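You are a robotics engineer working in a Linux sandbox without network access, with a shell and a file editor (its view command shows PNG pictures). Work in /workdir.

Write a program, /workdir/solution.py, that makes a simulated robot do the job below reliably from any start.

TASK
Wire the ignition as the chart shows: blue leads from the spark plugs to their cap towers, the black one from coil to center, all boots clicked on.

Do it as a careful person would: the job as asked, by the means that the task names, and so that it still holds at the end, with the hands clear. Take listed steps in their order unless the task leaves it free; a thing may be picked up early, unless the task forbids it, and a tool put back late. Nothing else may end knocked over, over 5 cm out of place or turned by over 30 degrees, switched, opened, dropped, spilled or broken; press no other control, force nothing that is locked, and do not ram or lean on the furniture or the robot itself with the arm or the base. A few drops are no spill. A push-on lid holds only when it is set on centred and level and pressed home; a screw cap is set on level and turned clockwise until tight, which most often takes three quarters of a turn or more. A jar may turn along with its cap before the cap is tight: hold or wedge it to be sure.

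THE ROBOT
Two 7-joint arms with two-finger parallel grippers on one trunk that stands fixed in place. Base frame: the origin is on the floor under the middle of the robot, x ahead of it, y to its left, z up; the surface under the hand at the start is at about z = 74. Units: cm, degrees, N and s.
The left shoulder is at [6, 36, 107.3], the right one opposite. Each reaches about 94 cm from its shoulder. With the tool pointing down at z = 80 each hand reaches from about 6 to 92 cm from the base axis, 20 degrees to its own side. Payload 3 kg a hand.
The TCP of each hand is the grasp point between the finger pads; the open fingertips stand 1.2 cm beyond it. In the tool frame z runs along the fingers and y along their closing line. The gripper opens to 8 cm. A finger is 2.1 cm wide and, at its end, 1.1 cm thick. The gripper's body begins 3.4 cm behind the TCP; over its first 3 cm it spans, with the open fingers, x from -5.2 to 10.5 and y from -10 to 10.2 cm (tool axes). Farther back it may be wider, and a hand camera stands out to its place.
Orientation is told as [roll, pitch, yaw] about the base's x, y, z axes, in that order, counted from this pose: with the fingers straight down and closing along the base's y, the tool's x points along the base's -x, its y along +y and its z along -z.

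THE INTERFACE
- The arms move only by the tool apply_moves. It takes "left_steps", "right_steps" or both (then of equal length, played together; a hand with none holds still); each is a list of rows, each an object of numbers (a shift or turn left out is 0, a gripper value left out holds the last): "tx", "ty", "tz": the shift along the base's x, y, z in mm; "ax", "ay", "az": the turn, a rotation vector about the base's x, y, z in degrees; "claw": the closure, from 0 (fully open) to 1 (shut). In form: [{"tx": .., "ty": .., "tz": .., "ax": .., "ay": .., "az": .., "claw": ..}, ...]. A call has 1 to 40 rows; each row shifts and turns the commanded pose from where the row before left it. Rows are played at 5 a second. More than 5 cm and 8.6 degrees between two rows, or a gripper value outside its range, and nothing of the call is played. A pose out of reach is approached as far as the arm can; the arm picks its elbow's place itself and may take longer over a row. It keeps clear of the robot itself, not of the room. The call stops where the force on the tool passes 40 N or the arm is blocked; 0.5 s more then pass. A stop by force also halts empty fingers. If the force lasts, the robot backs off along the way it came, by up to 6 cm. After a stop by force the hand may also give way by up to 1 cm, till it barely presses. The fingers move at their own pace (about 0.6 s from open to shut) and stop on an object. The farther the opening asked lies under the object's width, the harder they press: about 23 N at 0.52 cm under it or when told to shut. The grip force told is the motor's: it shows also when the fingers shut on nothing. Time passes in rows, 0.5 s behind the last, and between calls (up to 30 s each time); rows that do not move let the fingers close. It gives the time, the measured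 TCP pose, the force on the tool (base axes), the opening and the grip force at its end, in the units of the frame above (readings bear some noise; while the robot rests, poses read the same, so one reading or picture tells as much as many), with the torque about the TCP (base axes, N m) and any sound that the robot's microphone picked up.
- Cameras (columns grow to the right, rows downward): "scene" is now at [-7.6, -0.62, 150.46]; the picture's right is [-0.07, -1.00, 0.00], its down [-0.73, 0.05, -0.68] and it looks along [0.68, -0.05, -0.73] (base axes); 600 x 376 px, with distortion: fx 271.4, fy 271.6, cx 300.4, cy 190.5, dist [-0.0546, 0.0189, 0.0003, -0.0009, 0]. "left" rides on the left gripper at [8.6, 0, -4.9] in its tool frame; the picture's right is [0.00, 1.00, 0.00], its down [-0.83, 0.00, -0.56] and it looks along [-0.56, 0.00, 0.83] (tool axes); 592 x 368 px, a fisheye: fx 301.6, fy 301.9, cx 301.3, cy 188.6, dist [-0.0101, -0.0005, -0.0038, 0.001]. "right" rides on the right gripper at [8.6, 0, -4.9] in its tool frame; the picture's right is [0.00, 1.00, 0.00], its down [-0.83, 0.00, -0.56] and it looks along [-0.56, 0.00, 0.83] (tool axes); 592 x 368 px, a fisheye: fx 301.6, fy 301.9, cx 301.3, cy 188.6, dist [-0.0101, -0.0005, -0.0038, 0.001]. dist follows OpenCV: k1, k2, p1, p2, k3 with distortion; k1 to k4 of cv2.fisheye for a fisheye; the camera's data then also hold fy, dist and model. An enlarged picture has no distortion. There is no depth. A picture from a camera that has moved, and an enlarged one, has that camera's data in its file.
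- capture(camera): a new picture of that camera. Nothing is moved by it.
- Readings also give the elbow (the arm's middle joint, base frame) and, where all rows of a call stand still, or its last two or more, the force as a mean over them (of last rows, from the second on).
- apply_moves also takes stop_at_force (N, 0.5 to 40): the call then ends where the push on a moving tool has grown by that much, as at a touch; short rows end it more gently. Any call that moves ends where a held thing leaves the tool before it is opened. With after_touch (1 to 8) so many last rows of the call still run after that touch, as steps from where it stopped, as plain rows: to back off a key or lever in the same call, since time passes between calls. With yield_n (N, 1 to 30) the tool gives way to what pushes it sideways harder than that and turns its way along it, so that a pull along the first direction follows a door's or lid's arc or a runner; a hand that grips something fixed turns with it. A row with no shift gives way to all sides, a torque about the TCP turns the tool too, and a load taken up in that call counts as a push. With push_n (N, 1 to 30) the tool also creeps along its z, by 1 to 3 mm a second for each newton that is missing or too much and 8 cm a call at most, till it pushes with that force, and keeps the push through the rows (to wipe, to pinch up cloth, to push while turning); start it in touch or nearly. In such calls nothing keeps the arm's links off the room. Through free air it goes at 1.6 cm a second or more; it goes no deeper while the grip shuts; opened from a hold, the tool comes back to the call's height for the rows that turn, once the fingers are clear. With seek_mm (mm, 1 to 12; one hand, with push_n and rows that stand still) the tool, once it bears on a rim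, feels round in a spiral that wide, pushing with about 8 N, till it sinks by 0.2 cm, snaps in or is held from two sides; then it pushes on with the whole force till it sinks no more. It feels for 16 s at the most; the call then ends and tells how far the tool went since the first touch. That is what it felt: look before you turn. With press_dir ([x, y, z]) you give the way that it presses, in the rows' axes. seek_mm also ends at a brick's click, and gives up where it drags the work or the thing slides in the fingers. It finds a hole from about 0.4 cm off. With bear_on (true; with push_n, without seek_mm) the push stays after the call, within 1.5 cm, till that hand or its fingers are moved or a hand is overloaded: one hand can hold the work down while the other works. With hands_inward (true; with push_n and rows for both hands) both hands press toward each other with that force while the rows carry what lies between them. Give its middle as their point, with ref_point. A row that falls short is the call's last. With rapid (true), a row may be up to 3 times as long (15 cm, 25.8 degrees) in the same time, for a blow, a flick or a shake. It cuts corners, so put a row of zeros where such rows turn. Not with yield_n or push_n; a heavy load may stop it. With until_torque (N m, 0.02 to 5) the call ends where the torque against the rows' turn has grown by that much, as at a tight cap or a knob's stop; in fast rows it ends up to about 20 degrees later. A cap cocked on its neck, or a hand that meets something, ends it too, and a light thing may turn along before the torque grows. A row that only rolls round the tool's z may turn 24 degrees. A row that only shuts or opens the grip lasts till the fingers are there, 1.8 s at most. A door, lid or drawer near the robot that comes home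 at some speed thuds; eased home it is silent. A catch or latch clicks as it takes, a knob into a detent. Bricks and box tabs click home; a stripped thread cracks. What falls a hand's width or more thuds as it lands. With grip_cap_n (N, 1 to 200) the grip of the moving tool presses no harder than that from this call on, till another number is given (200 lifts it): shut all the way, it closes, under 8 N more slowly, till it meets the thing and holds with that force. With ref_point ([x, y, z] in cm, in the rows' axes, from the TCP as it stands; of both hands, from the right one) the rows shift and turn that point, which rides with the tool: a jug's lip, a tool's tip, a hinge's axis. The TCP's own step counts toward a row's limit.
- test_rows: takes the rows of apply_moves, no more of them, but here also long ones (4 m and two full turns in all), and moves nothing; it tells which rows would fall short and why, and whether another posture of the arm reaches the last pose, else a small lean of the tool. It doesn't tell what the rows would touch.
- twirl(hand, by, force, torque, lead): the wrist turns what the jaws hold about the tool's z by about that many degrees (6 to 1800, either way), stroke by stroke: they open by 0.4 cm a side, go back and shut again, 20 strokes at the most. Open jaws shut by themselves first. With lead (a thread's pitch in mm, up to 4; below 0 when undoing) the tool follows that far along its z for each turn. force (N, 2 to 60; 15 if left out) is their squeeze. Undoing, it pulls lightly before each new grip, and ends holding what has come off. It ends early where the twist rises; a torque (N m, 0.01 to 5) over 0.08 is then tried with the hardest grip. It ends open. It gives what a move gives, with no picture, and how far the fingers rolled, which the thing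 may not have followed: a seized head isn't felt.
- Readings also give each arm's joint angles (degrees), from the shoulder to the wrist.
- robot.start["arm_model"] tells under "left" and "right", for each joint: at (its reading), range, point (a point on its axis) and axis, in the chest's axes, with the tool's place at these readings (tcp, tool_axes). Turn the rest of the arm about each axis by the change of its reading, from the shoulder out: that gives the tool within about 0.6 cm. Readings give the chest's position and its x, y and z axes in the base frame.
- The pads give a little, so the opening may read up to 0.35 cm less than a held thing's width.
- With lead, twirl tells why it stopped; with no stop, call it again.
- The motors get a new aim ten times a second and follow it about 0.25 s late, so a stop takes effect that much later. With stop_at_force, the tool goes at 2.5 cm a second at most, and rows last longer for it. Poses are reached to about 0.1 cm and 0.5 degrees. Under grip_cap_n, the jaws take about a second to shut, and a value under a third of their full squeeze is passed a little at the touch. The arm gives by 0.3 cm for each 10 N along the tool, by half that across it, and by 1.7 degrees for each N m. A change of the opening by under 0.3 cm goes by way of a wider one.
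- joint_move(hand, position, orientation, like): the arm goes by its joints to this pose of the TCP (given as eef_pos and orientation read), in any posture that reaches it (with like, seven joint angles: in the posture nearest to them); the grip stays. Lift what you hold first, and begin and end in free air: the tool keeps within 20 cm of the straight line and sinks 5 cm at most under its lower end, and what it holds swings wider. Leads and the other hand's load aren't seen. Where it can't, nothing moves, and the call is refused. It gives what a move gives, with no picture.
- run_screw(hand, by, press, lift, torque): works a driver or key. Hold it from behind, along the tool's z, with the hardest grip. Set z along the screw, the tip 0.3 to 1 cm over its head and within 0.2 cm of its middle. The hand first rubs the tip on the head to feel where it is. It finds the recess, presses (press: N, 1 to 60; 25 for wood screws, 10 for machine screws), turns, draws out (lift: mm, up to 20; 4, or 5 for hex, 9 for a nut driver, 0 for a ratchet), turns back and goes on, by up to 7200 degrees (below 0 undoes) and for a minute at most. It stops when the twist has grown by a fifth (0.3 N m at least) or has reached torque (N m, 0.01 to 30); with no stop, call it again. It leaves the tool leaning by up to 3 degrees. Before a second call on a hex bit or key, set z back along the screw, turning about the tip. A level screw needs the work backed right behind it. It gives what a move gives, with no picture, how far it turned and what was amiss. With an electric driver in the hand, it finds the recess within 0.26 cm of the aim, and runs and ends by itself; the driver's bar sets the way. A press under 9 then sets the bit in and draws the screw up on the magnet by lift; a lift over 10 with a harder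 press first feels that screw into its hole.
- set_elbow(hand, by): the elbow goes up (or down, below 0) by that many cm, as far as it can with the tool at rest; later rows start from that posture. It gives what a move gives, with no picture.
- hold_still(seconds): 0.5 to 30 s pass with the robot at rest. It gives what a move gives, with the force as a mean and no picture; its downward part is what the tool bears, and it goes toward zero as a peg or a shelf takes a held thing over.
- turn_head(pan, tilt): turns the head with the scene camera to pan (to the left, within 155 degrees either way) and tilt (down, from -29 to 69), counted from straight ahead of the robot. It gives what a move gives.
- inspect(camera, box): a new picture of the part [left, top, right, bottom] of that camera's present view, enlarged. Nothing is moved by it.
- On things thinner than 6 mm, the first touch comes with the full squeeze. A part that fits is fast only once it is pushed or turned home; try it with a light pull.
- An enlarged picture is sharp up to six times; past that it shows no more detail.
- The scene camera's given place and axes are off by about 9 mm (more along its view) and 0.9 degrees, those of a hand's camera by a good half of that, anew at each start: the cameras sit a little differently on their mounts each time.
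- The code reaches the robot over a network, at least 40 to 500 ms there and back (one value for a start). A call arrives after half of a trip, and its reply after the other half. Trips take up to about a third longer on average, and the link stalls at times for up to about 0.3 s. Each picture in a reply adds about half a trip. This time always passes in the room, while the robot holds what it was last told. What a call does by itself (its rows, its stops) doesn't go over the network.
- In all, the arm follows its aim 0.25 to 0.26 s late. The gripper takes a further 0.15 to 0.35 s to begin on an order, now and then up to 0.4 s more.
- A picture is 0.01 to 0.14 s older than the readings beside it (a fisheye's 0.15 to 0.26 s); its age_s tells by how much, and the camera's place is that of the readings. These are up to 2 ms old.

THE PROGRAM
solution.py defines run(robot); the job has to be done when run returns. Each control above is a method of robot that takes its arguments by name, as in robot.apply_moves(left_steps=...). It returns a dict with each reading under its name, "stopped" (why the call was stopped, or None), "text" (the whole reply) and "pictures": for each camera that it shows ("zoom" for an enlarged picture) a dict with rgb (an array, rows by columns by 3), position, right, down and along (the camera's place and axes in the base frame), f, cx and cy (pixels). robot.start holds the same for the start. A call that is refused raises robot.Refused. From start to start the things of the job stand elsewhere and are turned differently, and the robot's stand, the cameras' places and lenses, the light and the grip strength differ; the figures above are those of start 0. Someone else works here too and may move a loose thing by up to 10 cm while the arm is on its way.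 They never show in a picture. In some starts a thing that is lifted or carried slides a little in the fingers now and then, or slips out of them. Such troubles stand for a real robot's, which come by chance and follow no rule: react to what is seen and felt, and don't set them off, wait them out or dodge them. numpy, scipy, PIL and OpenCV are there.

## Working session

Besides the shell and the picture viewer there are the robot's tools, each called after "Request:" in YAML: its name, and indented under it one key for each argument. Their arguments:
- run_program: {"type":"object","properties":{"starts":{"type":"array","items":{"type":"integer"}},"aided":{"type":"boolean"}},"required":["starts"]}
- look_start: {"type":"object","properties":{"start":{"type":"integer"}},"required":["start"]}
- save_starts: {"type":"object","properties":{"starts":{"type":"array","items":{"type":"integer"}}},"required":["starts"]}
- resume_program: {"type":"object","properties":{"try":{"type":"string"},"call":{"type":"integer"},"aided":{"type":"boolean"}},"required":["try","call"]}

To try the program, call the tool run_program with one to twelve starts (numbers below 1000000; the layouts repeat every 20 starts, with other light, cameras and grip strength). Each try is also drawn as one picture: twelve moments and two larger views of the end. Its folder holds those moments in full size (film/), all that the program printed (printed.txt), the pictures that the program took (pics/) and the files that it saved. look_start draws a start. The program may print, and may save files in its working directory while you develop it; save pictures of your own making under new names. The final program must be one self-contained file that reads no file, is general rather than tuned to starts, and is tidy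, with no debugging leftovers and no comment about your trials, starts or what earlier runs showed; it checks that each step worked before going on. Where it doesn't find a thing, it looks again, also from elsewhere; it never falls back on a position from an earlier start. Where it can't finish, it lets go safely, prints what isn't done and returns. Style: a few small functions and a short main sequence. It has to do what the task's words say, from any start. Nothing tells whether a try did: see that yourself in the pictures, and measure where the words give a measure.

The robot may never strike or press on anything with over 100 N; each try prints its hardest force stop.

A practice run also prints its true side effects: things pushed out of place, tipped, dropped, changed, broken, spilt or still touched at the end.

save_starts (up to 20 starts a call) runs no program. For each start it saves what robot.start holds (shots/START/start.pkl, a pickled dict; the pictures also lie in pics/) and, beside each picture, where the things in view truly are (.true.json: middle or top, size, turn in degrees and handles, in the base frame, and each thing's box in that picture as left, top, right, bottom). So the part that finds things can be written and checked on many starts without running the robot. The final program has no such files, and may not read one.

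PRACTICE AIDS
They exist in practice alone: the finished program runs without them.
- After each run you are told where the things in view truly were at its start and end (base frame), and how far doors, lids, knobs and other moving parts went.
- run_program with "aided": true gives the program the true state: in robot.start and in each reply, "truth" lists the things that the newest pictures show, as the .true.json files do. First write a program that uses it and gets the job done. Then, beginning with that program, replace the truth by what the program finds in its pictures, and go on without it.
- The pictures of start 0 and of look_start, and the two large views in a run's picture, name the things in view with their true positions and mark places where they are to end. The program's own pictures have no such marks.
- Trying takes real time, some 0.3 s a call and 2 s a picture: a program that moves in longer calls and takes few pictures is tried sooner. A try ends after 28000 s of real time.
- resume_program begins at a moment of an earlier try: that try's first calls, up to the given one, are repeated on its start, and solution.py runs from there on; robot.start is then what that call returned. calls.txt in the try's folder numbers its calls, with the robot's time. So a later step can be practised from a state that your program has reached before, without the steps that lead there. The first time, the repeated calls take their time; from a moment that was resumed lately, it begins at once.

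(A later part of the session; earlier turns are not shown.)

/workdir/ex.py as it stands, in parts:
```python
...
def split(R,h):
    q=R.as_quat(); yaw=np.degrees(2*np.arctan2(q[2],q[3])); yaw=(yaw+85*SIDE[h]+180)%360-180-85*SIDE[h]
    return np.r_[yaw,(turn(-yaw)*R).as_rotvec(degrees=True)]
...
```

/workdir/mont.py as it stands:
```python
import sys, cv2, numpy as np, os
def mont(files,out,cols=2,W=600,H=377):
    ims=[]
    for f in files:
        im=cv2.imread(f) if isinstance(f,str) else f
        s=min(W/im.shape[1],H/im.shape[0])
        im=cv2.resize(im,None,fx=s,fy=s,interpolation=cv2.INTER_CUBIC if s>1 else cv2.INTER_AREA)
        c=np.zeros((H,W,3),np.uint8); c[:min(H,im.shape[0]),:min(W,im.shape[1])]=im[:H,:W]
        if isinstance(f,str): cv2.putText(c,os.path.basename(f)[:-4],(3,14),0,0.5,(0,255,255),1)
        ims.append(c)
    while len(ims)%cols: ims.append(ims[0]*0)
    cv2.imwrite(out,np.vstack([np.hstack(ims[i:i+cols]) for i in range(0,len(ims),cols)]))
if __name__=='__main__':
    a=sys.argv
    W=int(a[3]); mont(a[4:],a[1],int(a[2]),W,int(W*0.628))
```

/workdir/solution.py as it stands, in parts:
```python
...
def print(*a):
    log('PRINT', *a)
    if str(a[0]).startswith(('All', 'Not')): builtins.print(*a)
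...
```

Request:
run_program:
  starts: [27,30,33,21]

```text
start 27: the program ran to its end; ended at 788 s after 484 calls; force stops 0; side effects: spark lead a is still touched; spark lead is still touched; picture: runs/045_start27/film.png
truly, at the start (base frame, cm): blue spark lead middle [64.0, 16.5, 75.6]; blue lead boot middle [80.4, 16.5, 76.3], turned -180.0 degrees; blue lead boot middle [47.6, 16.5, 76.3], turned 0.0 degrees; blue spark lead middle [64.0, 21.3, 75.6]; blue lead boot middle [80.4, 21.3, 76.3], turned -180.0 degrees; blue lead boot middle [47.6, 21.3, 76.3], turned 0.0 degrees; blue spark lead middle [64.0, 26.1, 75.6]; blue lead boot middle [80.4, 26.1, 76.3], turned -180.0 degrees; blue lead boot middle [47.6, 26.1, 76.3], turned 0.0 degrees; blue spark lead middle [64.0, 30.9, 75.6]; blue lead boot middle [80.4, 30.9, 76.3], turned -180.0 degrees; blue lead boot middle [47.6, 30.9, 76.3], turned 0.0 degrees; blue spark lead middle [64.0, -33.8, 75.6]; blue lead boot middle [80.4, -33.8, 76.3], turned -180.0 degrees; blue lead boot middle [47.6, -33.8, 76.3], turned 0.0 degrees; blue spark lead middle [64.0, -38.6, 75.6]
truly, at the end (base frame, cm): blue spark lead middle [64.0, 16.5, 75.6]; blue lead boot middle [80.4, 16.5, 76.3], turned -180.0 degrees; blue lead boot middle [47.6, 16.5, 76.3], turned 0.0 degrees; blue spark lead middle [69.2, -16.8, 85.3]; blue lead boot middle [73.9, -8.1, 87.1], turned -80.0 degrees; blue lead boot middle [56.1, -16.4, 81.9], turned 8.0 degrees; blue spark lead middle [63.2, -0.3, 84.3]; blue lead boot middle [69.4, 0.6, 87.1], turned 105.0 degrees; blue lead boot middle [56.0, -11.5, 82.0], turned 35.0 degrees; blue spark lead middle [67.3, 3.7, 83.8]; blue lead boot middle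 [73.8, -1.9, 87.1], turned 97.0 degrees; blue lead boot middle [56.1, -2.5, 81.9], turned 22.0 degrees; blue spark lead middle [63.9, -33.9, 75.7]; blue lead boot middle [80.4, -33.8, 76.3], turned -180.0 degrees; blue lead boot middle [47.5, -33.8, 76.3], turned -1.0 degrees; blue spark lead middle [64.0, -38.6, 75.6]
gave up

start 30: the program ran to its end; ended at 689 s after 483 calls; force stops 0; side effects: none; picture: runs/045_start30/film.png
truly, at the start (base frame, cm): blue spark lead middle [64.0, 16.5, 75.6]; blue lead boot middle [80.4, 16.5, 76.3], turned 180.0 degrees; blue lead boot middle [47.6, 16.5, 76.3], turned 0.0 degrees; blue spark lead middle [64.0, 21.3, 75.6]; blue lead boot middle [80.4, 21.3, 76.3], turned 180.0 degrees; blue lead boot middle [47.6, 21.3, 76.3], turned 0.0 degrees; blue spark lead middle [64.0, 26.1, 75.6]; blue lead boot middle [80.4, 26.1, 76.3], turned 180.0 degrees; blue lead boot middle [47.6, 26.1, 76.3], turned 0.0 degrees; blue spark lead middle [64.0, 30.9, 75.6]; blue lead boot middle [80.4, 30.9, 76.3], turned 180.0 degrees; blue lead boot middle [47.6, 30.9, 76.3], turned 0.0 degrees; blue spark lead middle [64.0, -33.8, 75.6]; blue lead boot middle [80.4, -33.8, 76.3], turned 180.0 degrees; blue lead boot middle [47.6, -33.8, 76.3], turned 0.0 degrees; blue spark lead middle [64.0, -38.6, 75.6]
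truly, at the end (base frame, cm): blue spark lead middle [64.0, 16.5, 75.6]; blue lead boot middle [80.4, 16.5, 76.3], turned 180.0 degrees; blue lead boot middle [47.6, 16.5, 76.3], turned 0.0 degrees; blue spark lead middle [63.1, -0.5, 84.1]; blue lead boot middle [69.3, 0.6, 87.1], turned 105.0 degrees; blue lead boot middle [56.0, -11.5, 82.0], turned 34.0 degrees; blue spark lead middle [69.6, -15.0, 82.5]; blue lead boot middle [74.0, -8.1, 87.1], turned -79.0 degrees; blue lead boot middle [56.1, -16.4, 81.9], turned 7.0 degrees; blue spark lead middle [67.2, 3.8, 83.9]; blue lead boot middle [73.8, -1.9, 87.1], turned 98.0 degrees; blue lead boot middle [56.1, -2.5, 81.9], turned 22.0 degrees; blue spark lead middle [64.7, -37.1, 75.9]; blue lead boot middle [80.5, -34.0, 76.4], turned -168.0 degrees; blue lead boot middle [49.5, -35.3, 76.0], turned -31.0 degrees; blue spark lead middle [64.0, -38.6, 75.6]
gave up

start 33: the program ran to its end; ended at 856 s after 522 calls; force stops 0; side effects: spark lead a is still touched; spark lead is still touched; picture: runs/045_start33/film.png
truly, at the start (base frame, cm): blue spark lead middle [64.0, 16.5, 75.6]; blue lead boot middle [80.4, 16.5, 76.3], turned -180.0 degrees; blue lead boot middle [47.6, 16.5, 76.3], turned 0.0 degrees; blue spark lead middle [64.0, 21.3, 75.6]; blue lead boot middle [80.4, 21.3, 76.3], turned -180.0 degrees; blue lead boot middle [47.6, 21.3, 76.3], turned 0.0 degrees; blue spark lead middle [64.0, 26.1, 75.6]; blue lead boot middle [80.4, 26.1, 76.3], turned -180.0 degrees; blue lead boot middle [47.6, 26.1, 76.3], turned 0.0 degrees; blue spark lead middle [64.0, 30.9, 75.6]; blue lead boot middle [80.4, 30.9, 76.3], turned -180.0 degrees; blue lead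 boot middle [47.6, 30.9, 76.3], turned 0.0 degrees; blue spark lead middle [64.0, -33.8, 75.6]; blue lead boot middle [80.4, -33.8, 76.3], turned -180.0 degrees; blue lead boot middle [47.6, -33.8, 76.3], turned 0.0 degrees; blue spark lead middle [64.0, -38.6, 75.6]
truly, at the end (base frame, cm): blue spark lead middle [64.0, 16.5, 75.6]; blue lead boot middle [80.4, 16.5, 76.3], turned -180.0 degrees; blue lead boot middle [47.6, 16.5, 76.3], turned 0.0 degrees; blue spark lead middle [64.7, -1.4, 85.0]; blue lead boot middle [56.0, -11.5, 82.0], turned 37.0 degrees; blue lead boot middle [69.4, 0.6, 87.1], turned 105.0 degrees; blue spark lead middle [69.1, -15.2, 82.7]; blue lead boot middle [73.9, -8.1, 87.1], turned -81.0 degrees; blue lead boot middle [56.1, -16.4, 82.0], turned 9.0 degrees; blue spark lead middle [67.1, 3.6, 84.2]; blue lead boot middle [73.8, -1.9, 87.1], turned 98.0 degrees; blue lead boot middle [56.1, -2.5, 82.0], turned 20.0 degrees; blue spark lead middle [64.0, -33.8, 75.6]; blue lead boot middle [80.4, -33.8, 76.3], turned -180.0 degrees; blue lead boot middle [47.6, -33.8, 76.3], turned 0.0 degrees; blue spark lead middle [63.9, -38.7, 75.7]
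gave up

start 21: the program ran to its end; ended at 725 s after 445 calls; force stops 0; side effects: none; picture: runs/045_start21/film.png
truly, at the start (base frame, cm): blue spark lead middle [64.0, 16.5, 75.6]; blue lead boot middle [80.4, 16.5, 76.3], turned -180.0 degrees; blue lead boot middle [47.6, 16.5, 76.3], turned 0.0 degrees; blue spark lead middle [64.0, 21.3, 75.6]; blue lead boot middle [80.4, 21.3, 76.3], turned -180.0 degrees; blue lead boot middle [47.6, 21.3, 76.3], turned 0.0 degrees; blue spark lead middle [64.0, 26.1, 75.6]; blue lead boot middle [80.4, 26.1, 76.3], turned -180.0 degrees; blue lead boot middle [47.6, 26.1, 76.3], turned 0.0 degrees; blue spark lead middle [64.0, 30.9, 75.6]; blue lead boot middle [80.4, 30.9, 76.3], turned -180.0 degrees; blue lead boot middle [47.6, 30.9, 76.3], turned 0.0 degrees; blue spark lead middle [64.0, -33.8, 75.6]; blue lead boot middle [80.4, -33.8, 76.3], turned -180.0 degrees; blue lead boot middle [47.6, -33.8, 76.3], turned 0.0 degrees; blue spark lead middle [64.0, -38.6, 75.6]
truly, at the end (base frame, cm): blue spark lead middle [64.0, 16.5, 75.6]; blue lead boot middle [80.4, 16.5, 76.3], turned -180.0 degrees; blue lead boot middle [47.6, 16.5, 76.3], turned 0.0 degrees; blue spark lead middle [63.0, -0.5, 84.2]; blue lead boot middle [69.3, 0.6, 87.1], turned 104.0 degrees; blue lead boot middle [56.0, -11.5, 82.0], turned 36.0 degrees; blue spark lead middle [69.1, -16.9, 85.3]; blue lead boot middle [56.1, -16.4, 81.9], turned 8.0 degrees; blue lead boot middle [73.9, -8.2, 87.1], turned -80.0 degrees; blue spark lead middle [67.2, 3.7, 83.8]; blue lead boot middle [73.8, -1.9, 87.1], turned 98.0 degrees; blue lead boot middle [56.1, -2.5, 82.0], turned 21.0 degrees; blue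 spark lead middle [64.0, -33.8, 75.6]; blue lead boot middle [80.4, -33.8, 76.3], turned -180.0 degrees; blue lead boot middle [47.6, -33.8, 76.3], turned 0.0 degrees; blue spark lead middle [64.0, -38.7, 75.6]
gave up
```

```bash
cd /workdir; cp main2.py solution.py; for d in runs/045*; do echo "== $d" $(grep "^#" $d/out.txt | tail -1 | cut -c1-60); grep -E "^(PRINT|FAULT|LEAD|SIDE|   LAID)" $d/out.txt | cut -c1-110 | sed -e 's/^LEAD \(lead .\|coil lead\).*/LEAD \1/' | uniq -c | awk '{$1=($1>1?$1"x":""); printf "%s |", $0} END {print ""}' | cut -c1-2200; done; grep -h -E "out of reach|snap|pop|thud" runs/045*/out.txt | sed -e "s/[(),']//g" | cut -c1-200; python3 - <<'EOF'
import glob,re
for f in sorted(glob.glob('/workdir/runs/045_start*/out.txt')):
    for l in open(f):
        l2=re.sub(r"[(),']",'',l)
        if not l.startswith('#') or 'snap' in l: continue
        for h in re.findall(r'([lr]) \[([^\]]*)\] \[([^\]]*)\] \[([^\]]*)\]',l2):
            if max(abs(int(v)) for v in h[3].split())>5: print('FORCE',f[14:25],l2[:170].strip())
EOF
```

```text
== runs/045_start21 #445 724.6 release<click_on<fit ('r', [69.39, 0.02, 87.49],
 SIDE TEST 0 | PRINT side stopped in row 8 (left hand): the force on the tool changed by as much as was asked; the commanded | LEAD lead 3 | SIDE TEST 1 | PRINT side stopped in row 8 (left hand): the force on the tool changed by as much as was asked; the commanded | LEAD lead 6 | SIDE TEST 2 | PRINT side stopped in row 7 (right hand): the force on the tool changed by as much as was asked; the commanded | LEAD lead 5 |
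== runs/045_start27 #484 788.2 release<click_on<fit ('r', [69.51, -0.03, 87.3],
 SIDE TEST 0 | PRINT side stopped in row 7 (right hand): the force on the tool changed by as much as was asked; the commanded | LEAD lead 3 | SIDE TEST 1 | LAID OUT | LEAD lead 6 | PRINT lead 6: the left hand needs a better grip | SIDE TEST 2 | PRINT side stopped in row 8 (left hand): the force on the tool changed by as much as was asked; the commanded | LEAD lead 5 |
== runs/045_start30 #483 688.9 release<click_on<fit ('r', [69.49, 0.04, 87.54],
 SIDE TEST 0 | PRINT side stopped in row 8 (right hand): the force on the tool changed by as much as was asked; the commanded | LEAD lead 3 | SIDE TEST 1 | LAID OUT | LEAD lead 6 | PRINT lead 6: the left hand needs a better grip | SIDE TEST 2 | PRINT side stopped in row 7 (right hand): the force on the tool changed by as much as was asked; the commanded | LEAD lead 5 |
== runs/045_start33 #522 855.4 release<click_on<fit ('r', [69.61, -0.17, 87.64],
 SIDE TEST 0 | PRINT side stopped in row 8 (right hand): the force on the tool changed by as much as was asked; the commanded | LEAD lead 3 | SIDE TEST 1 | LAID OUT | LEAD lead 6 | PRINT lead 6: the left hand needs a better grip | SIDE TEST 2 | LAID OUT | LEAD lead 5 | PRINT lead 5: the left hand needs a better grip |
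#175 269.6 click_on<fit l [55.43 -2.74 82.35] [0 -8 28] [0 1 0] 1.71 40 heard: snap
#186 291.6 click_on<fit r [73.82 -2.43 87.47] [0 -7 104] [0 2 0] 1.74 40 heard: snap
#304 483.0 click_on<fit r [55.46 -16.52 82.28] [0 -7 8] [3 -1 1] 1.72 40 heard: snap
#315 503.8 click_on<fit l [73.84 -7.62 87.41] [0 -7 -80] [1 -1 2] 1.72 40 heard: snap
#433 700.5 click_on<fit l [55.62 -11.84 82.26] [0 -8 28] [0 0 0] 1.73 40 heard: snap
#444 723.1 click_on<fit r [69.5 0.04 87.48] [0 -7 105] [1 1 0] 1.73 40 heard: snap
#176 250.5 click_on<fit l [55.69 -2.64 82.21] [1 -8 27] [0 0 1] 1.71 26 the left tool went since the first touch: [0.06 0.23 -1.4] heard: snap stopped in row 5 left hand: it sank and bears again or is
#187 271.0 click_on<fit r [73.85 -2.52 87.6] [0 -7 105] [0 0 1] 1.72 26 heard: snap
#343 567.8 click_on<fit r [55.24 -16.53 82.18] [0 0 8] [4 0 0] 1.74 26 heard: snap
#354 587.2 click_on<fit l [73.8 -7.45 87.57] [0 -3 -80] [-2 7 16] 1.74 26 heard: snap
#472 764.5 click_on<fit l [55.4 -11.96 82.35] [0 -7 28] [0 -1 1] 1.73 26 heard: snap
#483 786.0 click_on<fit r [69.54 -0.05 87.28] [1 -7 104] [-6 -3 4] 1.72 26 heard: snap
#175 210.0 click_on<fit l [55.46 -2.75 82.27] [0 -7 28] [-1 3 2] 1.72 34 heard: snap
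#186 228.9 click_on<fit r [73.84 -2.53 87.55] [0 -7 105] [1 3 0] 1.72 34 heard: snap
#342 494.7 click_on<fit r [55.34 -16.55 82.17] [0 4 8] [-4 0 4] 1.74 33 heard: snap
#353 514.1 click_on<fit l [73.88 -7.66 87.47] [0 -7 -80] [-4 4 16] 1.75 34 heard: snap
#471 668.4 click_on<fit l [55.49 -11.9 82.28] [0 -7 28] [0 2 1] 1.72 34 heard: snap
#482 687.7 click_on<fit r [69.45 0.12 87.6] [0 -6 105] [-1 0 0] 1.73 35 heard: snap
#175 231.3 click_on<fit l [55.76 -2.56 82.27] [0 -7 28] [0 -1 2] 1.74 27 heard: snap
#186 251.0 click_on<fit r [73.85 -2.53 87.71] [0 -7 106] [-4 0 1] 1.69 27 heard: snap
#342 534.0 click_on<fit r [55.27 -16.53 82.13] [0 3 9] [0 -1 1] 1.75 27 heard: snap
#354 554.8 click_on<fit l [73.82 -7.39 87.62] [0 -5 -80] [0 0 0] 1.72 27 the left tool went since the first touch: [-0.32 -0.03 -1.61] heard: snap stopped in row 5 left hand: it sank and bears again o
#510 831.5 click_on<fit l [55.49 -11.89 82.38] [0 0 28] [1 0 1] 1.71 27 heard: snap
#521 853.8 click_on<fit r [69.53 -0.14 87.71] [0 0 105] [0 0 1] 1.73 27 heard: snap
FORCE 045_start21 #122 176.5 pick_cable<lay_out<lay_out l [59.78 31.03 83.0] [0 0 0] [0 0 -9] 0.61 40
FORCE 045_start21 #251 393.4 pick_cable<lay_out<lay_out l [60.38 26.25 83.42] [0 0 0] [1 0 -11] 0.61 40
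FORCE 045_start21 #380 606.7 pick_cable<lay_out<lay_out r [61.01 -38.49 83.5] [0 0 0] [0 -1 -11] 0.6 40
FORCE 045_start27 #122 160.9 pick_cable<lay_out<lay_out r [59.48 -33.66 82.73] [0 0 0] [-3 0 -9] 0.62 26
FORCE 045_start27 #419 682.2 pick_cable<lay_out<lay_out l [62.16 26.04 83.65] [0 0 0] [-3 -1 -8] 0.68 26
FORCE 045_start30 #122 136.9 pick_cable<lay_out<lay_out r [60.77 -33.94 83.5] [0 0 0] [0 -1 -12] 0.63 34
FORCE 045_start33 #122 151.1 pick_cable<lay_out<lay_out r [59.34 -38.73 83.0] [0 0 0] [-4 1 -10] 0.64 27
```

```bash
cd /workdir && cp main2.py solution.py && python3 -c "import solution; print('import ok')" && (python3 -m pyflakes solution.py 2>/dev/null || true) && awk '{ if (length($0)>m) m=length($0) } END {print "longest line", m, "lines", NR}' solution.py && grep -n -i -E "start [0-9]|trial|debug|open\(|truth" solution.py; cmp solution.py main2.py && echo same
```

```text
import ok
longest line 128 lines 838
225:        def trial(x):
229:        return trial(minimize(lambda x: stiffness * x[1:] @ x[1:] - trial(x)[0], np.zeros(4), method='Nelder-Mead',
same
```

Request:
run_program:
  starts: [6001,6102,6203,6304,6405,6506,6607,6708,6809,6910,7011,7112]

```text
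start 6001: the program ran to its end; ended at 929 s after 586 calls; force stops 0; side effects: none; picture: runs/046_start6001/film.png
truly, at the start (base frame, cm): blue spark lead middle [64.0, 16.5, 75.6]; blue lead boot middle [80.4, 16.5, 76.3], turned -180.0 degrees; blue lead boot middle [47.6, 16.5, 76.3], turned 0.0 degrees; blue spark lead middle [64.0, 21.3, 75.6]; blue lead boot middle [80.4, 21.3, 76.3], turned -180.0 degrees; blue lead boot middle [47.6, 21.3, 76.3], turned 0.0 degrees; blue spark lead middle [64.0, 26.1, 75.6]; blue lead boot middle [80.4, 26.1, 76.3], turned -180.0 degrees; blue lead boot middle [47.6, 26.1, 76.3], turned 0.0 degrees; blue spark lead middle [64.0, 30.9, 75.6]; blue lead boot middle [80.4, 30.9, 76.3], turned -180.0 degrees; blue lead boot middle [47.6, 30.9, 76.3], turned 0.0 degrees; blue spark lead middle [64.0, -33.8, 75.6]; blue lead boot middle [80.4, -33.8, 76.3], turned -180.0 degrees; blue lead boot middle [47.6, -33.8, 76.3], turned 0.0 degrees; blue spark lead middle [64.0, -38.6, 75.6]
truly, at the end (base frame, cm): blue spark lead middle [63.6, -8.8, 84.1]; blue lead boot middle [56.1, 1.6, 81.9], turned -24.0 degrees; blue lead boot middle [69.4, -10.6, 87.1], turned -103.0 degrees; blue spark lead middle [63.4, -0.3, 83.5]; blue lead boot middle [69.3, 0.6, 87.1], turned 106.0 degrees; blue lead boot middle [56.1, -11.5, 81.9], turned 35.0 degrees; blue spark lead middle [69.1, -17.1, 85.0]; blue lead boot middle [56.1, -16.4, 81.9], turned 9.0 degrees; blue lead boot middle [73.9, -8.1, 87.1], turned -79.0 degrees; blue spark lead middle [67.5, 3.5, 83.7]; blue lead boot middle [73.8, -1.9, 87.1], turned 96.0 degrees; blue lead boot middle [56.1, -2.5, 81.9], turned 21.0 degrees; blue spark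 lead middle [62.6, -14.3, 84.4]; blue lead boot middle [65.0, -8.1, 87.1], turned -103.0 degrees; blue lead boot middle [56.0, -7.6, 81.9], turned -25.0 degrees; blue spark lead middle [65.6, 7.7, 84.7]
All seven leads are clicked on.

start 6102: the program ran to its end; ended at 996 s after 579 calls; force stops 0; side effects: none; picture: runs/046_start6102/film.png
truly, at the start (base frame, cm): blue spark lead middle [64.0, 16.5, 75.6]; blue lead boot middle [80.4, 16.5, 76.3], turned 180.0 degrees; blue lead boot middle [47.6, 16.5, 76.3], turned 0.0 degrees; blue spark lead middle [64.0, 21.3, 75.6]; blue lead boot middle [80.4, 21.3, 76.3], turned 180.0 degrees; blue lead boot middle [47.6, 21.3, 76.3], turned 0.0 degrees; blue spark lead middle [64.0, 26.1, 75.6]; blue lead boot middle [80.4, 26.1, 76.3], turned 180.0 degrees; blue lead boot middle [47.6, 26.1, 76.3], turned 0.0 degrees; blue spark lead middle [64.0, 30.9, 75.6]; blue lead boot middle [80.4, 30.9, 76.3], turned 180.0 degrees; blue lead boot middle [47.6, 30.9, 76.3], turned 0.0 degrees; blue spark lead middle [64.0, -33.8, 75.6]; blue lead boot middle [80.4, -33.8, 76.3], turned 180.0 degrees; blue lead boot middle [47.6, -33.8, 76.3], turned 0.0 degrees; blue spark lead middle [64.0, -38.6, 75.6]
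truly, at the end (base frame, cm): blue spark lead middle [63.4, -9.2, 84.0]; blue lead boot middle [56.1, 1.6, 81.9], turned -26.0 degrees; blue lead boot middle [69.3, -10.6, 87.1], turned -104.0 degrees; blue spark lead middle [63.4, -0.3, 83.6]; blue lead boot middle [69.3, 0.6, 87.1], turned 104.0 degrees; blue lead boot middle [56.0, -11.5, 81.9], turned 34.0 degrees; blue spark lead middle [69.1, -17.1, 85.0]; blue lead boot middle [56.1, -16.4, 81.9], turned 8.0 degrees; blue lead boot middle [73.9, -8.1, 87.1], turned -79.0 degrees; blue spark lead middle [67.5, 3.6, 83.0]; blue lead boot middle [73.8, -1.9, 87.1], turned 97.0 degrees; blue lead boot middle [56.1, -2.5, 81.9], turned 22.0 degrees; blue spark lead middle [61.5, -13.1, 85.0]; blue lead boot middle [65.0, -8.1, 87.1], turned -104.0 degrees; blue lead boot middle [56.1, -7.6, 81.9], turned -23.0 degrees; blue spark lead middle [63.8, 7.8, 85.7]
All seven leads are clicked on.

start 6203: the program ran to its end; ended at 944 s after 587 calls; force stops 0; side effects: none; picture: runs/046_start6203/film.png
truly, at the start (base frame, cm): blue spark lead middle [64.0, 16.5, 75.6]; blue lead boot middle [80.4, 16.5, 76.3], turned 180.0 degrees; blue lead boot middle [47.6, 16.5, 76.3], turned 0.0 degrees; blue spark lead middle [64.0, 21.3, 75.6]; blue lead boot middle [80.4, 21.3, 76.3], turned 180.0 degrees; blue lead boot middle [47.6, 21.3, 76.3], turned 0.0 degrees; blue spark lead middle [64.0, 26.1, 75.6]; blue lead boot middle [80.4, 26.1, 76.3], turned 180.0 degrees; blue lead boot middle [47.6, 26.1, 76.3], turned 0.0 degrees; blue spark lead middle [64.0, 30.9, 75.6]; blue lead boot middle [80.4, 30.9, 76.3], turned 180.0 degrees; blue lead boot middle [47.6, 30.9, 76.3],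 turned 0.0 degrees; blue spark lead middle [64.0, -33.8, 75.6]; blue lead boot middle [80.4, -33.8, 76.3], turned 180.0 degrees; blue lead boot middle [47.6, -33.8, 76.3], turned 0.0 degrees; blue spark lead middle [64.0, -38.6, 75.6]
truly, at the end (base frame, cm): blue spark lead middle [64.0, -8.3, 85.2]; blue lead boot middle [56.1, 1.7, 81.9], turned -21.0 degrees; blue lead boot middle [69.3, -10.6, 87.1], turned -106.0 degrees; blue spark lead middle [63.1, -0.3, 83.6]; blue lead boot middle [69.3, 0.6, 87.1], turned 105.0 degrees; blue lead boot middle [56.0, -11.5, 81.9], turned 35.0 degrees; blue spark lead middle [69.1, -16.6, 85.0]; blue lead boot middle [56.1, -16.4, 81.9], turned 10.0 degrees; blue lead boot middle [73.9, -8.1, 87.1], turned -81.0 degrees; blue spark lead middle [67.4, 3.5, 83.3]; blue lead boot middle [73.8, -1.9, 87.1], turned 98.0 degrees; blue lead boot middle [56.1, -2.5, 81.9], turned 23.0 degrees; blue spark lead middle [62.5, -14.0, 84.4]; blue lead boot middle [65.0, -8.1, 87.1], turned -104.0 degrees; blue lead boot middle [56.1, -7.5, 81.9], turned -21.0 degrees; blue spark lead middle [63.1, 7.3, 85.9]
All seven leads are clicked on.

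start 6304: the program ran to its end; ended at 1010 s after 586 calls; force stops 0; side effects: none; picture: runs/046_start6304/film.png
truly, at the start (base frame, cm): blue spark lead middle [64.0, 16.5, 75.6]; blue lead boot middle [80.4, 16.5, 76.3], turned 180.0 degrees; blue lead boot middle [47.6, 16.5, 76.3], turned 0.0 degrees; blue spark lead middle [64.0, 21.3, 75.6]; blue lead boot middle [80.4, 21.3, 76.3], turned 180.0 degrees; blue lead boot middle [47.6, 21.3, 76.3], turned 0.0 degrees; blue spark lead middle [64.0, 26.1, 75.6]; blue lead boot middle [80.4, 26.1, 76.3], turned 180.0 degrees; blue lead boot middle [47.6, 26.1, 76.3], turned 0.0 degrees; blue spark lead middle [64.0, 30.9, 75.6]; blue lead boot middle [80.4, 30.9, 76.3], turned 180.0 degrees; blue lead boot middle [47.6, 30.9, 76.3], turned 0.0 degrees; blue spark lead middle [64.0, -33.8, 75.6]; blue lead boot middle [80.4, -33.8, 76.3], turned 180.0 degrees; blue lead boot middle [47.6, -33.8, 76.3], turned 0.0 degrees; blue spark lead middle [64.0, -38.6, 75.6]
truly, at the end (base frame, cm): blue spark lead middle [63.4, -9.2, 83.9]; blue lead boot middle [56.1, 1.6, 81.9], turned -28.0 degrees; blue lead boot middle [69.3, -10.6, 87.1], turned -105.0 degrees; blue spark lead middle [63.3, -0.3, 83.5]; blue lead boot middle [69.3, 0.6, 87.1], turned 104.0 degrees; blue lead boot middle [56.0, -11.6, 81.9], turned 34.0 degrees; blue spark lead middle [69.1, -17.1, 85.0]; blue lead boot middle [56.1, -16.4, 81.9], turned 9.0 degrees; blue lead boot middle [73.9, -8.1, 87.1], turned -79.0 degrees; blue spark lead middle [67.4, 3.5, 83.1]; blue lead boot middle [73.7, -1.9, 87.1], turned 98.0 degrees; blue lead boot middle [56.1, -2.5, 81.9], turned 21.0 degrees; blue spark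 lead middle [61.5, -12.9, 84.8]; blue lead boot middle [65.0, -8.1, 87.1], turned -105.0 degrees; blue lead boot middle [56.1, -7.5, 81.9], turned -18.0 degrees; blue spark lead middle [62.5, 7.2, 86.3]
All seven leads are clicked on.

start 6405: the program ran to its end; ended at 1193 s after 586 calls; force stops 0; side effects: none; picture: runs/046_start6405/film.png
truly, at the start (base frame, cm): blue spark lead middle [64.0, 16.5, 75.6]; blue lead boot middle [80.4, 16.5, 76.3], turned 180.0 degrees; blue lead boot middle [47.6, 16.5, 76.3], turned 0.0 degrees; blue spark lead middle [64.0, 21.3, 75.6]; blue lead boot middle [80.4, 21.3, 76.3], turned 180.0 degrees; blue lead boot middle [47.6, 21.3, 76.3], turned 0.0 degrees; blue spark lead middle [64.0, 26.1, 75.6]; blue lead boot middle [80.4, 26.1, 76.3], turned 180.0 degrees; blue lead boot middle [47.6, 26.1, 76.3], turned 0.0 degrees; blue spark lead middle [64.0, 30.9, 75.6]; blue lead boot middle [80.4, 30.9, 76.3], turned 180.0 degrees; blue lead boot middle [47.6, 30.9, 76.3], turned 0.0 degrees; blue spark lead middle [64.0, -33.8, 75.6]; blue lead boot middle [80.4, -33.8, 76.3], turned 180.0 degrees; blue lead boot middle [47.6, -33.8, 76.3], turned 0.0 degrees; blue spark lead middle [64.0, -38.6, 75.6]
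truly, at the end (base frame, cm): blue spark lead middle [63.5, -8.8, 84.0]; blue lead boot middle [56.1, 1.6, 81.9], turned -23.0 degrees; blue lead boot middle [69.3, -10.6, 87.1], turned -104.0 degrees; blue spark lead middle [63.2, -0.4, 83.5]; blue lead boot middle [69.3, 0.6, 87.1], turned 105.0 degrees; blue lead boot middle [56.0, -11.5, 81.9], turned 34.0 degrees; blue spark lead middle [69.1, -16.8, 85.2]; blue lead boot middle [56.1, -16.4, 81.9], turned 9.0 degrees; blue lead boot middle [73.9, -8.1, 87.1], turned -80.0 degrees; blue spark lead middle [67.1, 3.8, 83.6]; blue lead boot middle [73.7, -1.9, 87.1], turned 103.0 degrees; blue lead boot middle [56.1, -2.4, 81.9], turned 23.0 degrees; blue spark lead middle [62.2, -14.2, 84.4]; blue lead boot middle [65.0, -8.1, 87.1], turned -104.0 degrees; blue lead boot middle [56.1, -7.5, 81.9], turned -22.0 degrees; blue spark lead middle [63.1, 7.6, 86.4]
All seven leads are clicked on.

start 6506: the program ran to its end; ended at 930 s after 586 calls; force stops 0; side effects: none; picture: runs/046_start6506/film.png
truly, at the start (base frame, cm): blue spark lead middle [64.0, 16.5, 75.6]; blue lead boot middle [80.4, 16.5, 76.3], turned 180.0 degrees; blue lead boot middle [47.6, 16.5, 76.3], turned 0.0 degrees; blue spark lead middle [64.0, 21.3, 75.6]; blue lead boot middle [80.4, 21.3, 76.3], turned 180.0 degrees; blue lead boot middle [47.6, 21.3, 76.3], turned 0.0 degrees; blue spark lead middle [64.0, 26.1, 75.6]; blue lead boot middle [80.4, 26.1, 76.3], turned 180.0 degrees; blue lead boot middle [47.6, 26.1, 76.3], turned 0.0 degrees; blue spark lead middle [64.0, 30.9, 75.6]; blue lead boot middle [80.4, 30.9, 76.3], turned 180.0 degrees; blue lead boot middle [47.6, 30.9, 76.3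], turned 0.0 degrees; blue spark lead middle [64.0, -33.8, 75.6]; blue lead boot middle [80.4, -33.8, 76.3], turned 180.0 degrees; blue lead boot middle [47.6, -33.8, 76.3], turned 0.0 degrees; blue spark lead middle [64.0, -38.6, 75.6]
truly, at the end (base frame, cm): blue spark lead middle [63.5, -9.2, 83.9]; blue lead boot middle [56.1, 1.6, 81.9], turned -27.0 degrees; blue lead boot middle [69.4, -10.6, 87.1], turned -103.0 degrees; blue spark lead middle [63.3, -0.4, 83.6]; blue lead boot middle [69.3, 0.6, 87.1], turned 105.0 degrees; blue lead boot middle [56.0, -11.6, 81.9], turned 33.0 degrees; blue spark lead middle [69.1, -17.1, 85.0]; blue lead boot middle [56.1, -16.4, 81.9], turned 8.0 degrees; blue lead boot middle [73.9, -8.1, 87.1], turned -79.0 degrees; blue spark lead middle [67.5, 3.5, 82.9]; blue lead boot middle [73.8, -1.9, 87.1], turned 97.0 degrees; blue lead boot middle [56.1, -2.5, 81.9], turned 20.0 degrees; blue spark lead middle [62.3, -13.9, 84.5]; blue lead boot middle [65.0, -8.1, 87.1], turned -104.0 degrees; blue lead boot middle [56.1, -7.5, 81.9], turned -21.0 degrees; blue spark lead middle [65.5, 7.6, 84.4]
All seven leads are clicked on.

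start 6607: the program ran to its end; ended at 1299 s after 808 calls; force stops 0; side effects: none; picture: runs/046_start6607/film.png
truly, at the start (base frame, cm): blue spark lead middle [64.0, 16.5, 75.6]; blue lead boot middle [80.4, 16.5, 76.3], turned -180.0 degrees; blue lead boot middle [47.6, 16.5, 76.3], turned 0.0 degrees; blue spark lead middle [64.0, 21.3, 75.6]; blue lead boot middle [80.4, 21.3, 76.3], turned -180.0 degrees; blue lead boot middle [47.6, 21.3, 76.3], turned 0.0 degrees; blue spark lead middle [64.0, 26.1, 75.6]; blue lead boot middle [80.4, 26.1, 76.3], turned -180.0 degrees; blue lead boot middle [47.6, 26.1, 76.3], turned 0.0 degrees; blue spark lead middle [64.0, 30.9, 75.6]; blue lead boot middle [80.4, 30.9, 76.3], turned -180.0 degrees; blue lead boot middle [47.6, 30.9, 76.3], turned 0.0 degrees; blue spark lead middle [64.0, -33.8, 75.6]; blue lead boot middle [80.4, -33.8, 76.3], turned -180.0 degrees; blue lead boot middle [47.6, -33.8, 76.3], turned 0.0 degrees; blue spark lead middle [64.0, -38.6, 75.6]
truly, at the end (base frame, cm): blue spark lead middle [63.5, -9.1, 84.2]; blue lead boot middle [56.1, 1.6, 81.9], turned -27.0 degrees; blue lead boot middle [69.4, -10.6, 87.1], turned -103.0 degrees; blue spark lead middle [63.5, -0.5, 83.7]; blue lead boot middle [69.3, 0.6, 87.1], turned 104.0 degrees; blue lead boot middle [56.0, -11.6, 81.9], turned 30.0 degrees; blue spark lead middle [61.6, -13.1, 84.9]; blue lead boot middle [56.1, -7.4, 81.9], turned -13.0 degrees; blue lead boot middle [65.0, -8.1, 87.1], turned -104.0 degrees; blue spark lead middle [67.6, 3.4, 83.8]; blue lead boot middle [73.8, -1.9, 87.1], turned 96.0 degrees; blue lead boot middle [56.1, -2.5, 81.9], turned 19.0 degrees; blue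 spark lead middle [60.0, 2.2, 82.6]; blue lead boot middle [64.5, 14.5, 76.2], turned -123.0 degrees; blue lead boot middle [57.8, -13.1, 83.5], turned 85.0 degrees; blue spark lead middle [65.4, 7.8, 84.3]
lead 4: the right hand lost its boot
lead 4: the left hand lost its boot
lead 4: stopped in row 3 (right hand): the force on the tool changed by as much as was asked; the commanded pose now lies on the row's line, as far along as the tool got
lead 4: the right hand needs a better grip
Not done: lead 6

start 6708: the program ran to its end; ended at 890 s after 579 calls; force stops 0; side effects: none; picture: runs/046_start6708/film.png
truly, at the start (base frame, cm): blue spark lead middle [64.0, 16.5, 75.6]; blue lead boot middle [80.4, 16.5, 76.3], turned 180.0 degrees; blue lead boot middle [47.6, 16.5, 76.3], turned 0.0 degrees; blue spark lead middle [64.0, 21.3, 75.6]; blue lead boot middle [80.4, 21.3, 76.3], turned 180.0 degrees; blue lead boot middle [47.6, 21.3, 76.3], turned 0.0 degrees; blue spark lead middle [64.0, 26.1, 75.6]; blue lead boot middle [80.4, 26.1, 76.3], turned 180.0 degrees; blue lead boot middle [47.6, 26.1, 76.3], turned 0.0 degrees; blue spark lead middle [64.0, 30.9, 75.6]; blue lead boot middle [80.4, 30.9, 76.3], turned 180.0 degrees; blue lead boot middle [47.6, 30.9, 76.3], turned 0.0 degrees; blue spark lead middle [64.0, -33.8, 75.6]; blue lead boot middle [80.4, -33.8, 76.3], turned 180.0 degrees; blue lead boot middle [47.6, -33.8, 76.3], turned 0.0 degrees; blue spark lead middle [64.0, -38.6, 75.6]
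truly, at the end (base frame, cm): blue spark lead middle [63.5, -8.9, 84.0]; blue lead boot middle [56.1, 1.6, 81.9], turned -23.0 degrees; blue lead boot middle [69.3, -10.6, 87.1], turned -105.0 degrees; blue spark lead middle [63.2, -0.3, 83.5]; blue lead boot middle [69.3, 0.6, 87.1], turned 105.0 degrees; blue lead boot middle [56.0, -11.5, 81.9], turned 36.0 degrees; blue spark lead middle [69.1, -16.8, 85.2]; blue lead boot middle [56.1, -16.4, 81.9], turned 8.0 degrees; blue lead boot middle [73.9, -8.1, 87.1], turned -82.0 degrees; blue spark lead middle [67.5, 3.4, 83.6]; blue lead boot middle [73.8, -1.9, 87.1], turned 96.0 degrees; blue lead boot middle [56.1, -2.5, 81.9], turned 19.0 degrees; blue spark lead middle [62.0, -13.7, 84.6]; blue lead boot middle [65.0, -8.1, 87.1], turned -105.0 degrees; blue lead boot middle [56.1, -7.5, 81.9], turned -21.0 degrees; blue spark lead middle [65.5, 7.7, 84.9]
All seven leads are clicked on.

start 6809: the program ran to its end; ended at 1042 s after 586 calls; force stops 0; side effects: none; picture: runs/046_start6809/film.png
truly, at the start (base frame, cm): blue spark lead middle [64.0, 16.5, 75.6]; blue lead boot middle [80.4, 16.5, 76.3], turned 180.0 degrees; blue lead boot middle [47.6, 16.5, 76.3], turned 0.0 degrees; blue spark lead middle [64.0, 21.3, 75.6]; blue lead boot middle [80.4, 21.3, 76.3], turned 180.0 degrees; blue lead boot middle [47.6, 21.3, 76.3], turned 0.0 degrees; blue spark lead middle [64.0, 26.1, 75.6]; blue lead boot middle [80.4, 26.1, 76.3], turned 180.0 degrees; blue lead boot middle [47.6, 26.1, 76.3], turned 0.0 degrees; blue spark lead middle [64.0, 30.9, 75.6]; blue lead boot middle [80.4, 30.9, 76.3], turned 180.0 degrees; blue lead boot middle [47.6, 30.9, 76.3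], turned 0.0 degrees; blue spark lead middle [64.0, -33.8, 75.6]; blue lead boot middle [80.4, -33.8, 76.3], turned 180.0 degrees; blue lead boot middle [47.6, -33.8, 76.3], turned 0.0 degrees; blue spark lead middle [64.0, -38.6, 75.6]
truly, at the end (base frame, cm): blue spark lead middle [63.5, -9.2, 83.9]; blue lead boot middle [56.1, 1.6, 81.9], turned -26.0 degrees; blue lead boot middle [69.3, -10.6, 87.1], turned -105.0 degrees; blue spark lead middle [63.3, -0.3, 83.5]; blue lead boot middle [69.4, 0.6, 87.1], turned 104.0 degrees; blue lead boot middle [56.0, -11.5, 81.9], turned 35.0 degrees; blue spark lead middle [69.1, -16.8, 85.2]; blue lead boot middle [56.1, -16.4, 81.9], turned 8.0 degrees; blue lead boot middle [74.0, -8.1, 87.1], turned -78.0 degrees; blue spark lead middle [67.6, 3.5, 83.5]; blue lead boot middle [73.8, -1.9, 87.1], turned 98.0 degrees; blue lead boot middle [56.1, -2.5, 81.9], turned 19.0 degrees; blue spark lead middle [62.0, -13.9, 84.5]; blue lead boot middle [65.0, -8.1, 87.1], turned -104.0 degrees; blue lead boot middle [56.1, -7.5, 81.9], turned -22.0 degrees; blue spark lead middle [63.8, 7.7, 85.4]
All seven leads are clicked on.

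start 6910: the program ran to its end; ended at 885 s after 586 calls; force stops 0; side effects: none; picture: runs/046_start6910/film.png
truly, at the start (base frame, cm): blue spark lead middle [64.0, 16.5, 75.6]; blue lead boot middle [80.4, 16.5, 76.3], turned 180.0 degrees; blue lead boot middle [47.6, 16.5, 76.3], turned 0.0 degrees; blue spark lead middle [64.0, 21.3, 75.6]; blue lead boot middle [80.4, 21.3, 76.3], turned 180.0 degrees; blue lead boot middle [47.6, 21.3, 76.3], turned 0.0 degrees; blue spark lead middle [64.0, 26.1, 75.6]; blue lead boot middle [80.4, 26.1, 76.3], turned 180.0 degrees; blue lead boot middle [47.6, 26.1, 76.3], turned 0.0 degrees; blue spark lead middle [64.0, 30.9, 75.6]; blue lead boot middle [80.4, 30.9, 76.3], turned 180.0 degrees; blue lead boot middle [47.6, 30.9, 76.3], turned 0.0 degrees; blue spark lead middle [64.0, -33.8, 75.6]; blue lead boot middle [80.4, -33.8, 76.3], turned 180.0 degrees; blue lead boot middle [47.6, -33.8, 76.3], turned 0.0 degrees; blue spark lead middle [64.0, -38.6, 75.6]
truly, at the end (base frame, cm): blue spark lead middle [63.7, -8.6, 84.4]; blue lead boot middle [56.1, 1.7, 81.9], turned -21.0 degrees; blue lead boot middle [69.3, -10.6, 87.1], turned -104.0 degrees; blue spark lead middle [63.1, -0.2, 83.6]; blue lead boot middle [69.3, 0.6, 87.1], turned 105.0 degrees; blue lead boot middle [56.0, -11.5, 81.9], turned 39.0 degrees; blue spark lead middle [69.6, -16.0, 84.8]; blue lead boot middle [56.1, -16.4, 81.9], turned 11.0 degrees; blue lead boot middle [73.9, -8.1, 87.1], turned -80.0 degrees; blue spark lead middle [67.4, 3.5, 83.6]; blue lead boot middle [73.8, -1.9, 87.1], turned 97.0 degrees; blue lead boot middle [56.1, -2.5, 81.9], turned 20.0 degrees; blue spark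 lead middle [61.1, -12.8, 85.1]; blue lead boot middle [65.0, -8.1, 87.1], turned -105.0 degrees; blue lead boot middle [56.1, -7.5, 81.9], turned -17.0 degrees; blue spark lead middle [65.2, 7.8, 85.7]
All seven leads are clicked on.

start 7011: the program ran to its end; ended at 891 s after 587 calls; force stops 0; side effects: none; picture: runs/046_start7011/film.png
truly, at the start (base frame, cm): blue spark lead middle [64.0, 16.5, 75.6]; blue lead boot middle [80.4, 16.5, 76.3], turned 180.0 degrees; blue lead boot middle [47.6, 16.5, 76.3], turned 0.0 degrees; blue spark lead middle [64.0, 21.3, 75.6]; blue lead boot middle [80.4, 21.3, 76.3], turned 180.0 degrees; blue lead boot middle [47.6, 21.3, 76.3], turned 0.0 degrees; blue spark lead middle [64.0, 26.1, 75.6]; blue lead boot middle [80.4, 26.1, 76.3], turned 180.0 degrees; blue lead boot middle [47.6, 26.1, 76.3], turned 0.0 degrees; blue spark lead middle [64.0, 30.9, 75.6]; blue lead boot middle [80.4, 30.9, 76.3], turned 180.0 degrees; blue lead boot middle [47.6, 30.9, 76.3], turned 0.0 degrees; blue spark lead middle [64.0, -33.8, 75.6]; blue lead boot middle [80.4, -33.8, 76.3], turned 180.0 degrees; blue lead boot middle [47.6, -33.8, 76.3], turned 0.0 degrees; blue spark lead middle [64.0, -38.6, 75.6]
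truly, at the end (base frame, cm): blue spark lead middle [63.5, -9.1, 84.1]; blue lead boot middle [56.1, 1.6, 81.9], turned -27.0 degrees; blue lead boot middle [69.4, -10.6, 87.1], turned -102.0 degrees; blue spark lead middle [63.3, -0.5, 83.7]; blue lead boot middle [69.3, 0.6, 87.1], turned 104.0 degrees; blue lead boot middle [56.0, -11.5, 81.9], turned 34.0 degrees; blue spark lead middle [69.0, -17.1, 85.0]; blue lead boot middle [56.1, -16.4, 81.9], turned 9.0 degrees; blue lead boot middle [73.9, -8.1, 87.1], turned -80.0 degrees; blue spark lead middle [67.3, 3.3, 83.7]; blue lead boot middle [73.8, -1.9, 87.1], turned 98.0 degrees; blue lead boot middle [56.1, -2.5, 81.9], turned 19.0 degrees; blue spark lead middle [62.7, -13.9, 84.4]; blue lead boot middle [65.0, -8.1, 87.1], turned -104.0 degrees; blue lead boot middle [56.1, -7.5, 81.9], turned -22.0 degrees; blue spark lead middle [65.5, 7.6, 84.3]
All seven leads are clicked on.

start 7112: the program ran to its end; ended at 959 s after 586 calls; force stops 0; side effects: none; picture: runs/046_start7112/film.png
truly, at the start (base frame, cm): blue spark lead middle [64.0, 16.5, 75.6]; blue lead boot middle [80.4, 16.5, 76.3], turned 180.0 degrees; blue lead boot middle [47.6, 16.5, 76.3], turned 0.0 degrees; blue spark lead middle [64.0, 21.3, 75.6]; blue lead boot middle [80.4, 21.3, 76.3], turned 180.0 degrees; blue lead boot middle [47.6, 21.3, 76.3], turned 0.0 degrees; blue spark lead middle [64.0, 26.1, 75.6]; blue lead boot middle [80.4, 26.1, 76.3], turned 180.0 degrees; blue lead boot middle [47.6, 26.1, 76.3], turned 0.0 degrees; blue spark lead middle [64.0, 30.9, 75.6]; blue lead boot middle [80.4, 30.9, 76.3], turned 180.0 degrees; blue lead boot middle [47.6, 30.9, 76.3],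 turned 0.0 degrees; blue spark lead middle [64.0, -33.8, 75.6]; blue lead boot middle [80.4, -33.8, 76.3], turned 180.0 degrees; blue lead boot middle [47.6, -33.8, 76.3], turned 0.0 degrees; blue spark lead middle [64.0, -38.6, 75.6]
truly, at the end (base frame, cm): blue spark lead middle [63.4, -9.2, 84.0]; blue lead boot middle [56.1, 1.6, 81.9], turned -25.0 degrees; blue lead boot middle [69.4, -10.6, 87.1], turned -104.0 degrees; blue spark lead middle [63.5, -0.3, 83.5]; blue lead boot middle [69.3, 0.6, 87.1], turned 104.0 degrees; blue lead boot middle [56.0, -11.5, 81.9], turned 36.0 degrees; blue spark lead middle [69.0, -17.1, 85.0]; blue lead boot middle [56.1, -16.4, 81.9], turned 9.0 degrees; blue lead boot middle [73.9, -8.1, 87.1], turned -79.0 degrees; blue spark lead middle [67.2, 3.7, 83.3]; blue lead boot middle [73.7, -1.9, 87.1], turned 101.0 degrees; blue lead boot middle [56.1, -2.4, 81.9], turned 23.0 degrees; blue spark lead middle [62.5, -14.4, 84.4]; blue lead boot middle [65.0, -8.1, 87.1], turned -104.0 degrees; blue lead boot middle [56.0, -7.5, 81.9], turned -23.0 degrees; blue spark lead middle [65.4, 7.7, 84.8]
All seven leads are clicked on.
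```

```bash
cd /workdir && cp main2.py main2_046.py && ls runs/046_start6607 runs/046_start6607/film | head -40; cat endm.py; grep -n -E "thud|pop|snap|lost|left the|stopped" runs/046_start6607/calls.txt | cut -c1-220 | head -40; head -5 runs/046_start6607/calls.txt | cut -c1-300; ls runs/046_start6607/pics | wc -l
```

```text
runs/046_start6607:
calls.txt
film
film.png
pics
printed.txt
solution.py

runs/046_start6607/film:
00_0s.png
01_71s.png
02_261s.png
03_385s.png
04_501s.png
05_635s.png
06_720s.png
07_855s.png
08_939s.png
09_1029s.png
10_1202s.png
11_1299s.png
import glob, cv2, numpy as np, sys
from mont import mont
run=sys.argv[1]; S=sys.argv[2:]
for k in range(0,len(S),4):
    ims=[]
    for s in S[k:k+4]:
        fs=sorted(glob.glob(f'runs/{run}_start{s}/pics/*_zoom.png'))
        for f in fs[-2:]:
            im=cv2.imread(f); im=cv2.resize(im,None,fx=500/im.shape[0],fy=500/im.shape[0],interpolation=cv2.INTER_CUBIC)
            cv2.putText(im,s+' '+f[-12:-9],(3,18),0,.6,(0,255,255),2); ims.append(im)
    mont(ims,f'end_{k//4}.jpg',4,500,500)
1 1.3 s apply_moves
2 4.0 s apply_moves
3 4.9 s joint_move
4 5.8 s apply_moves
5 6.8 s apply_moves
526
```

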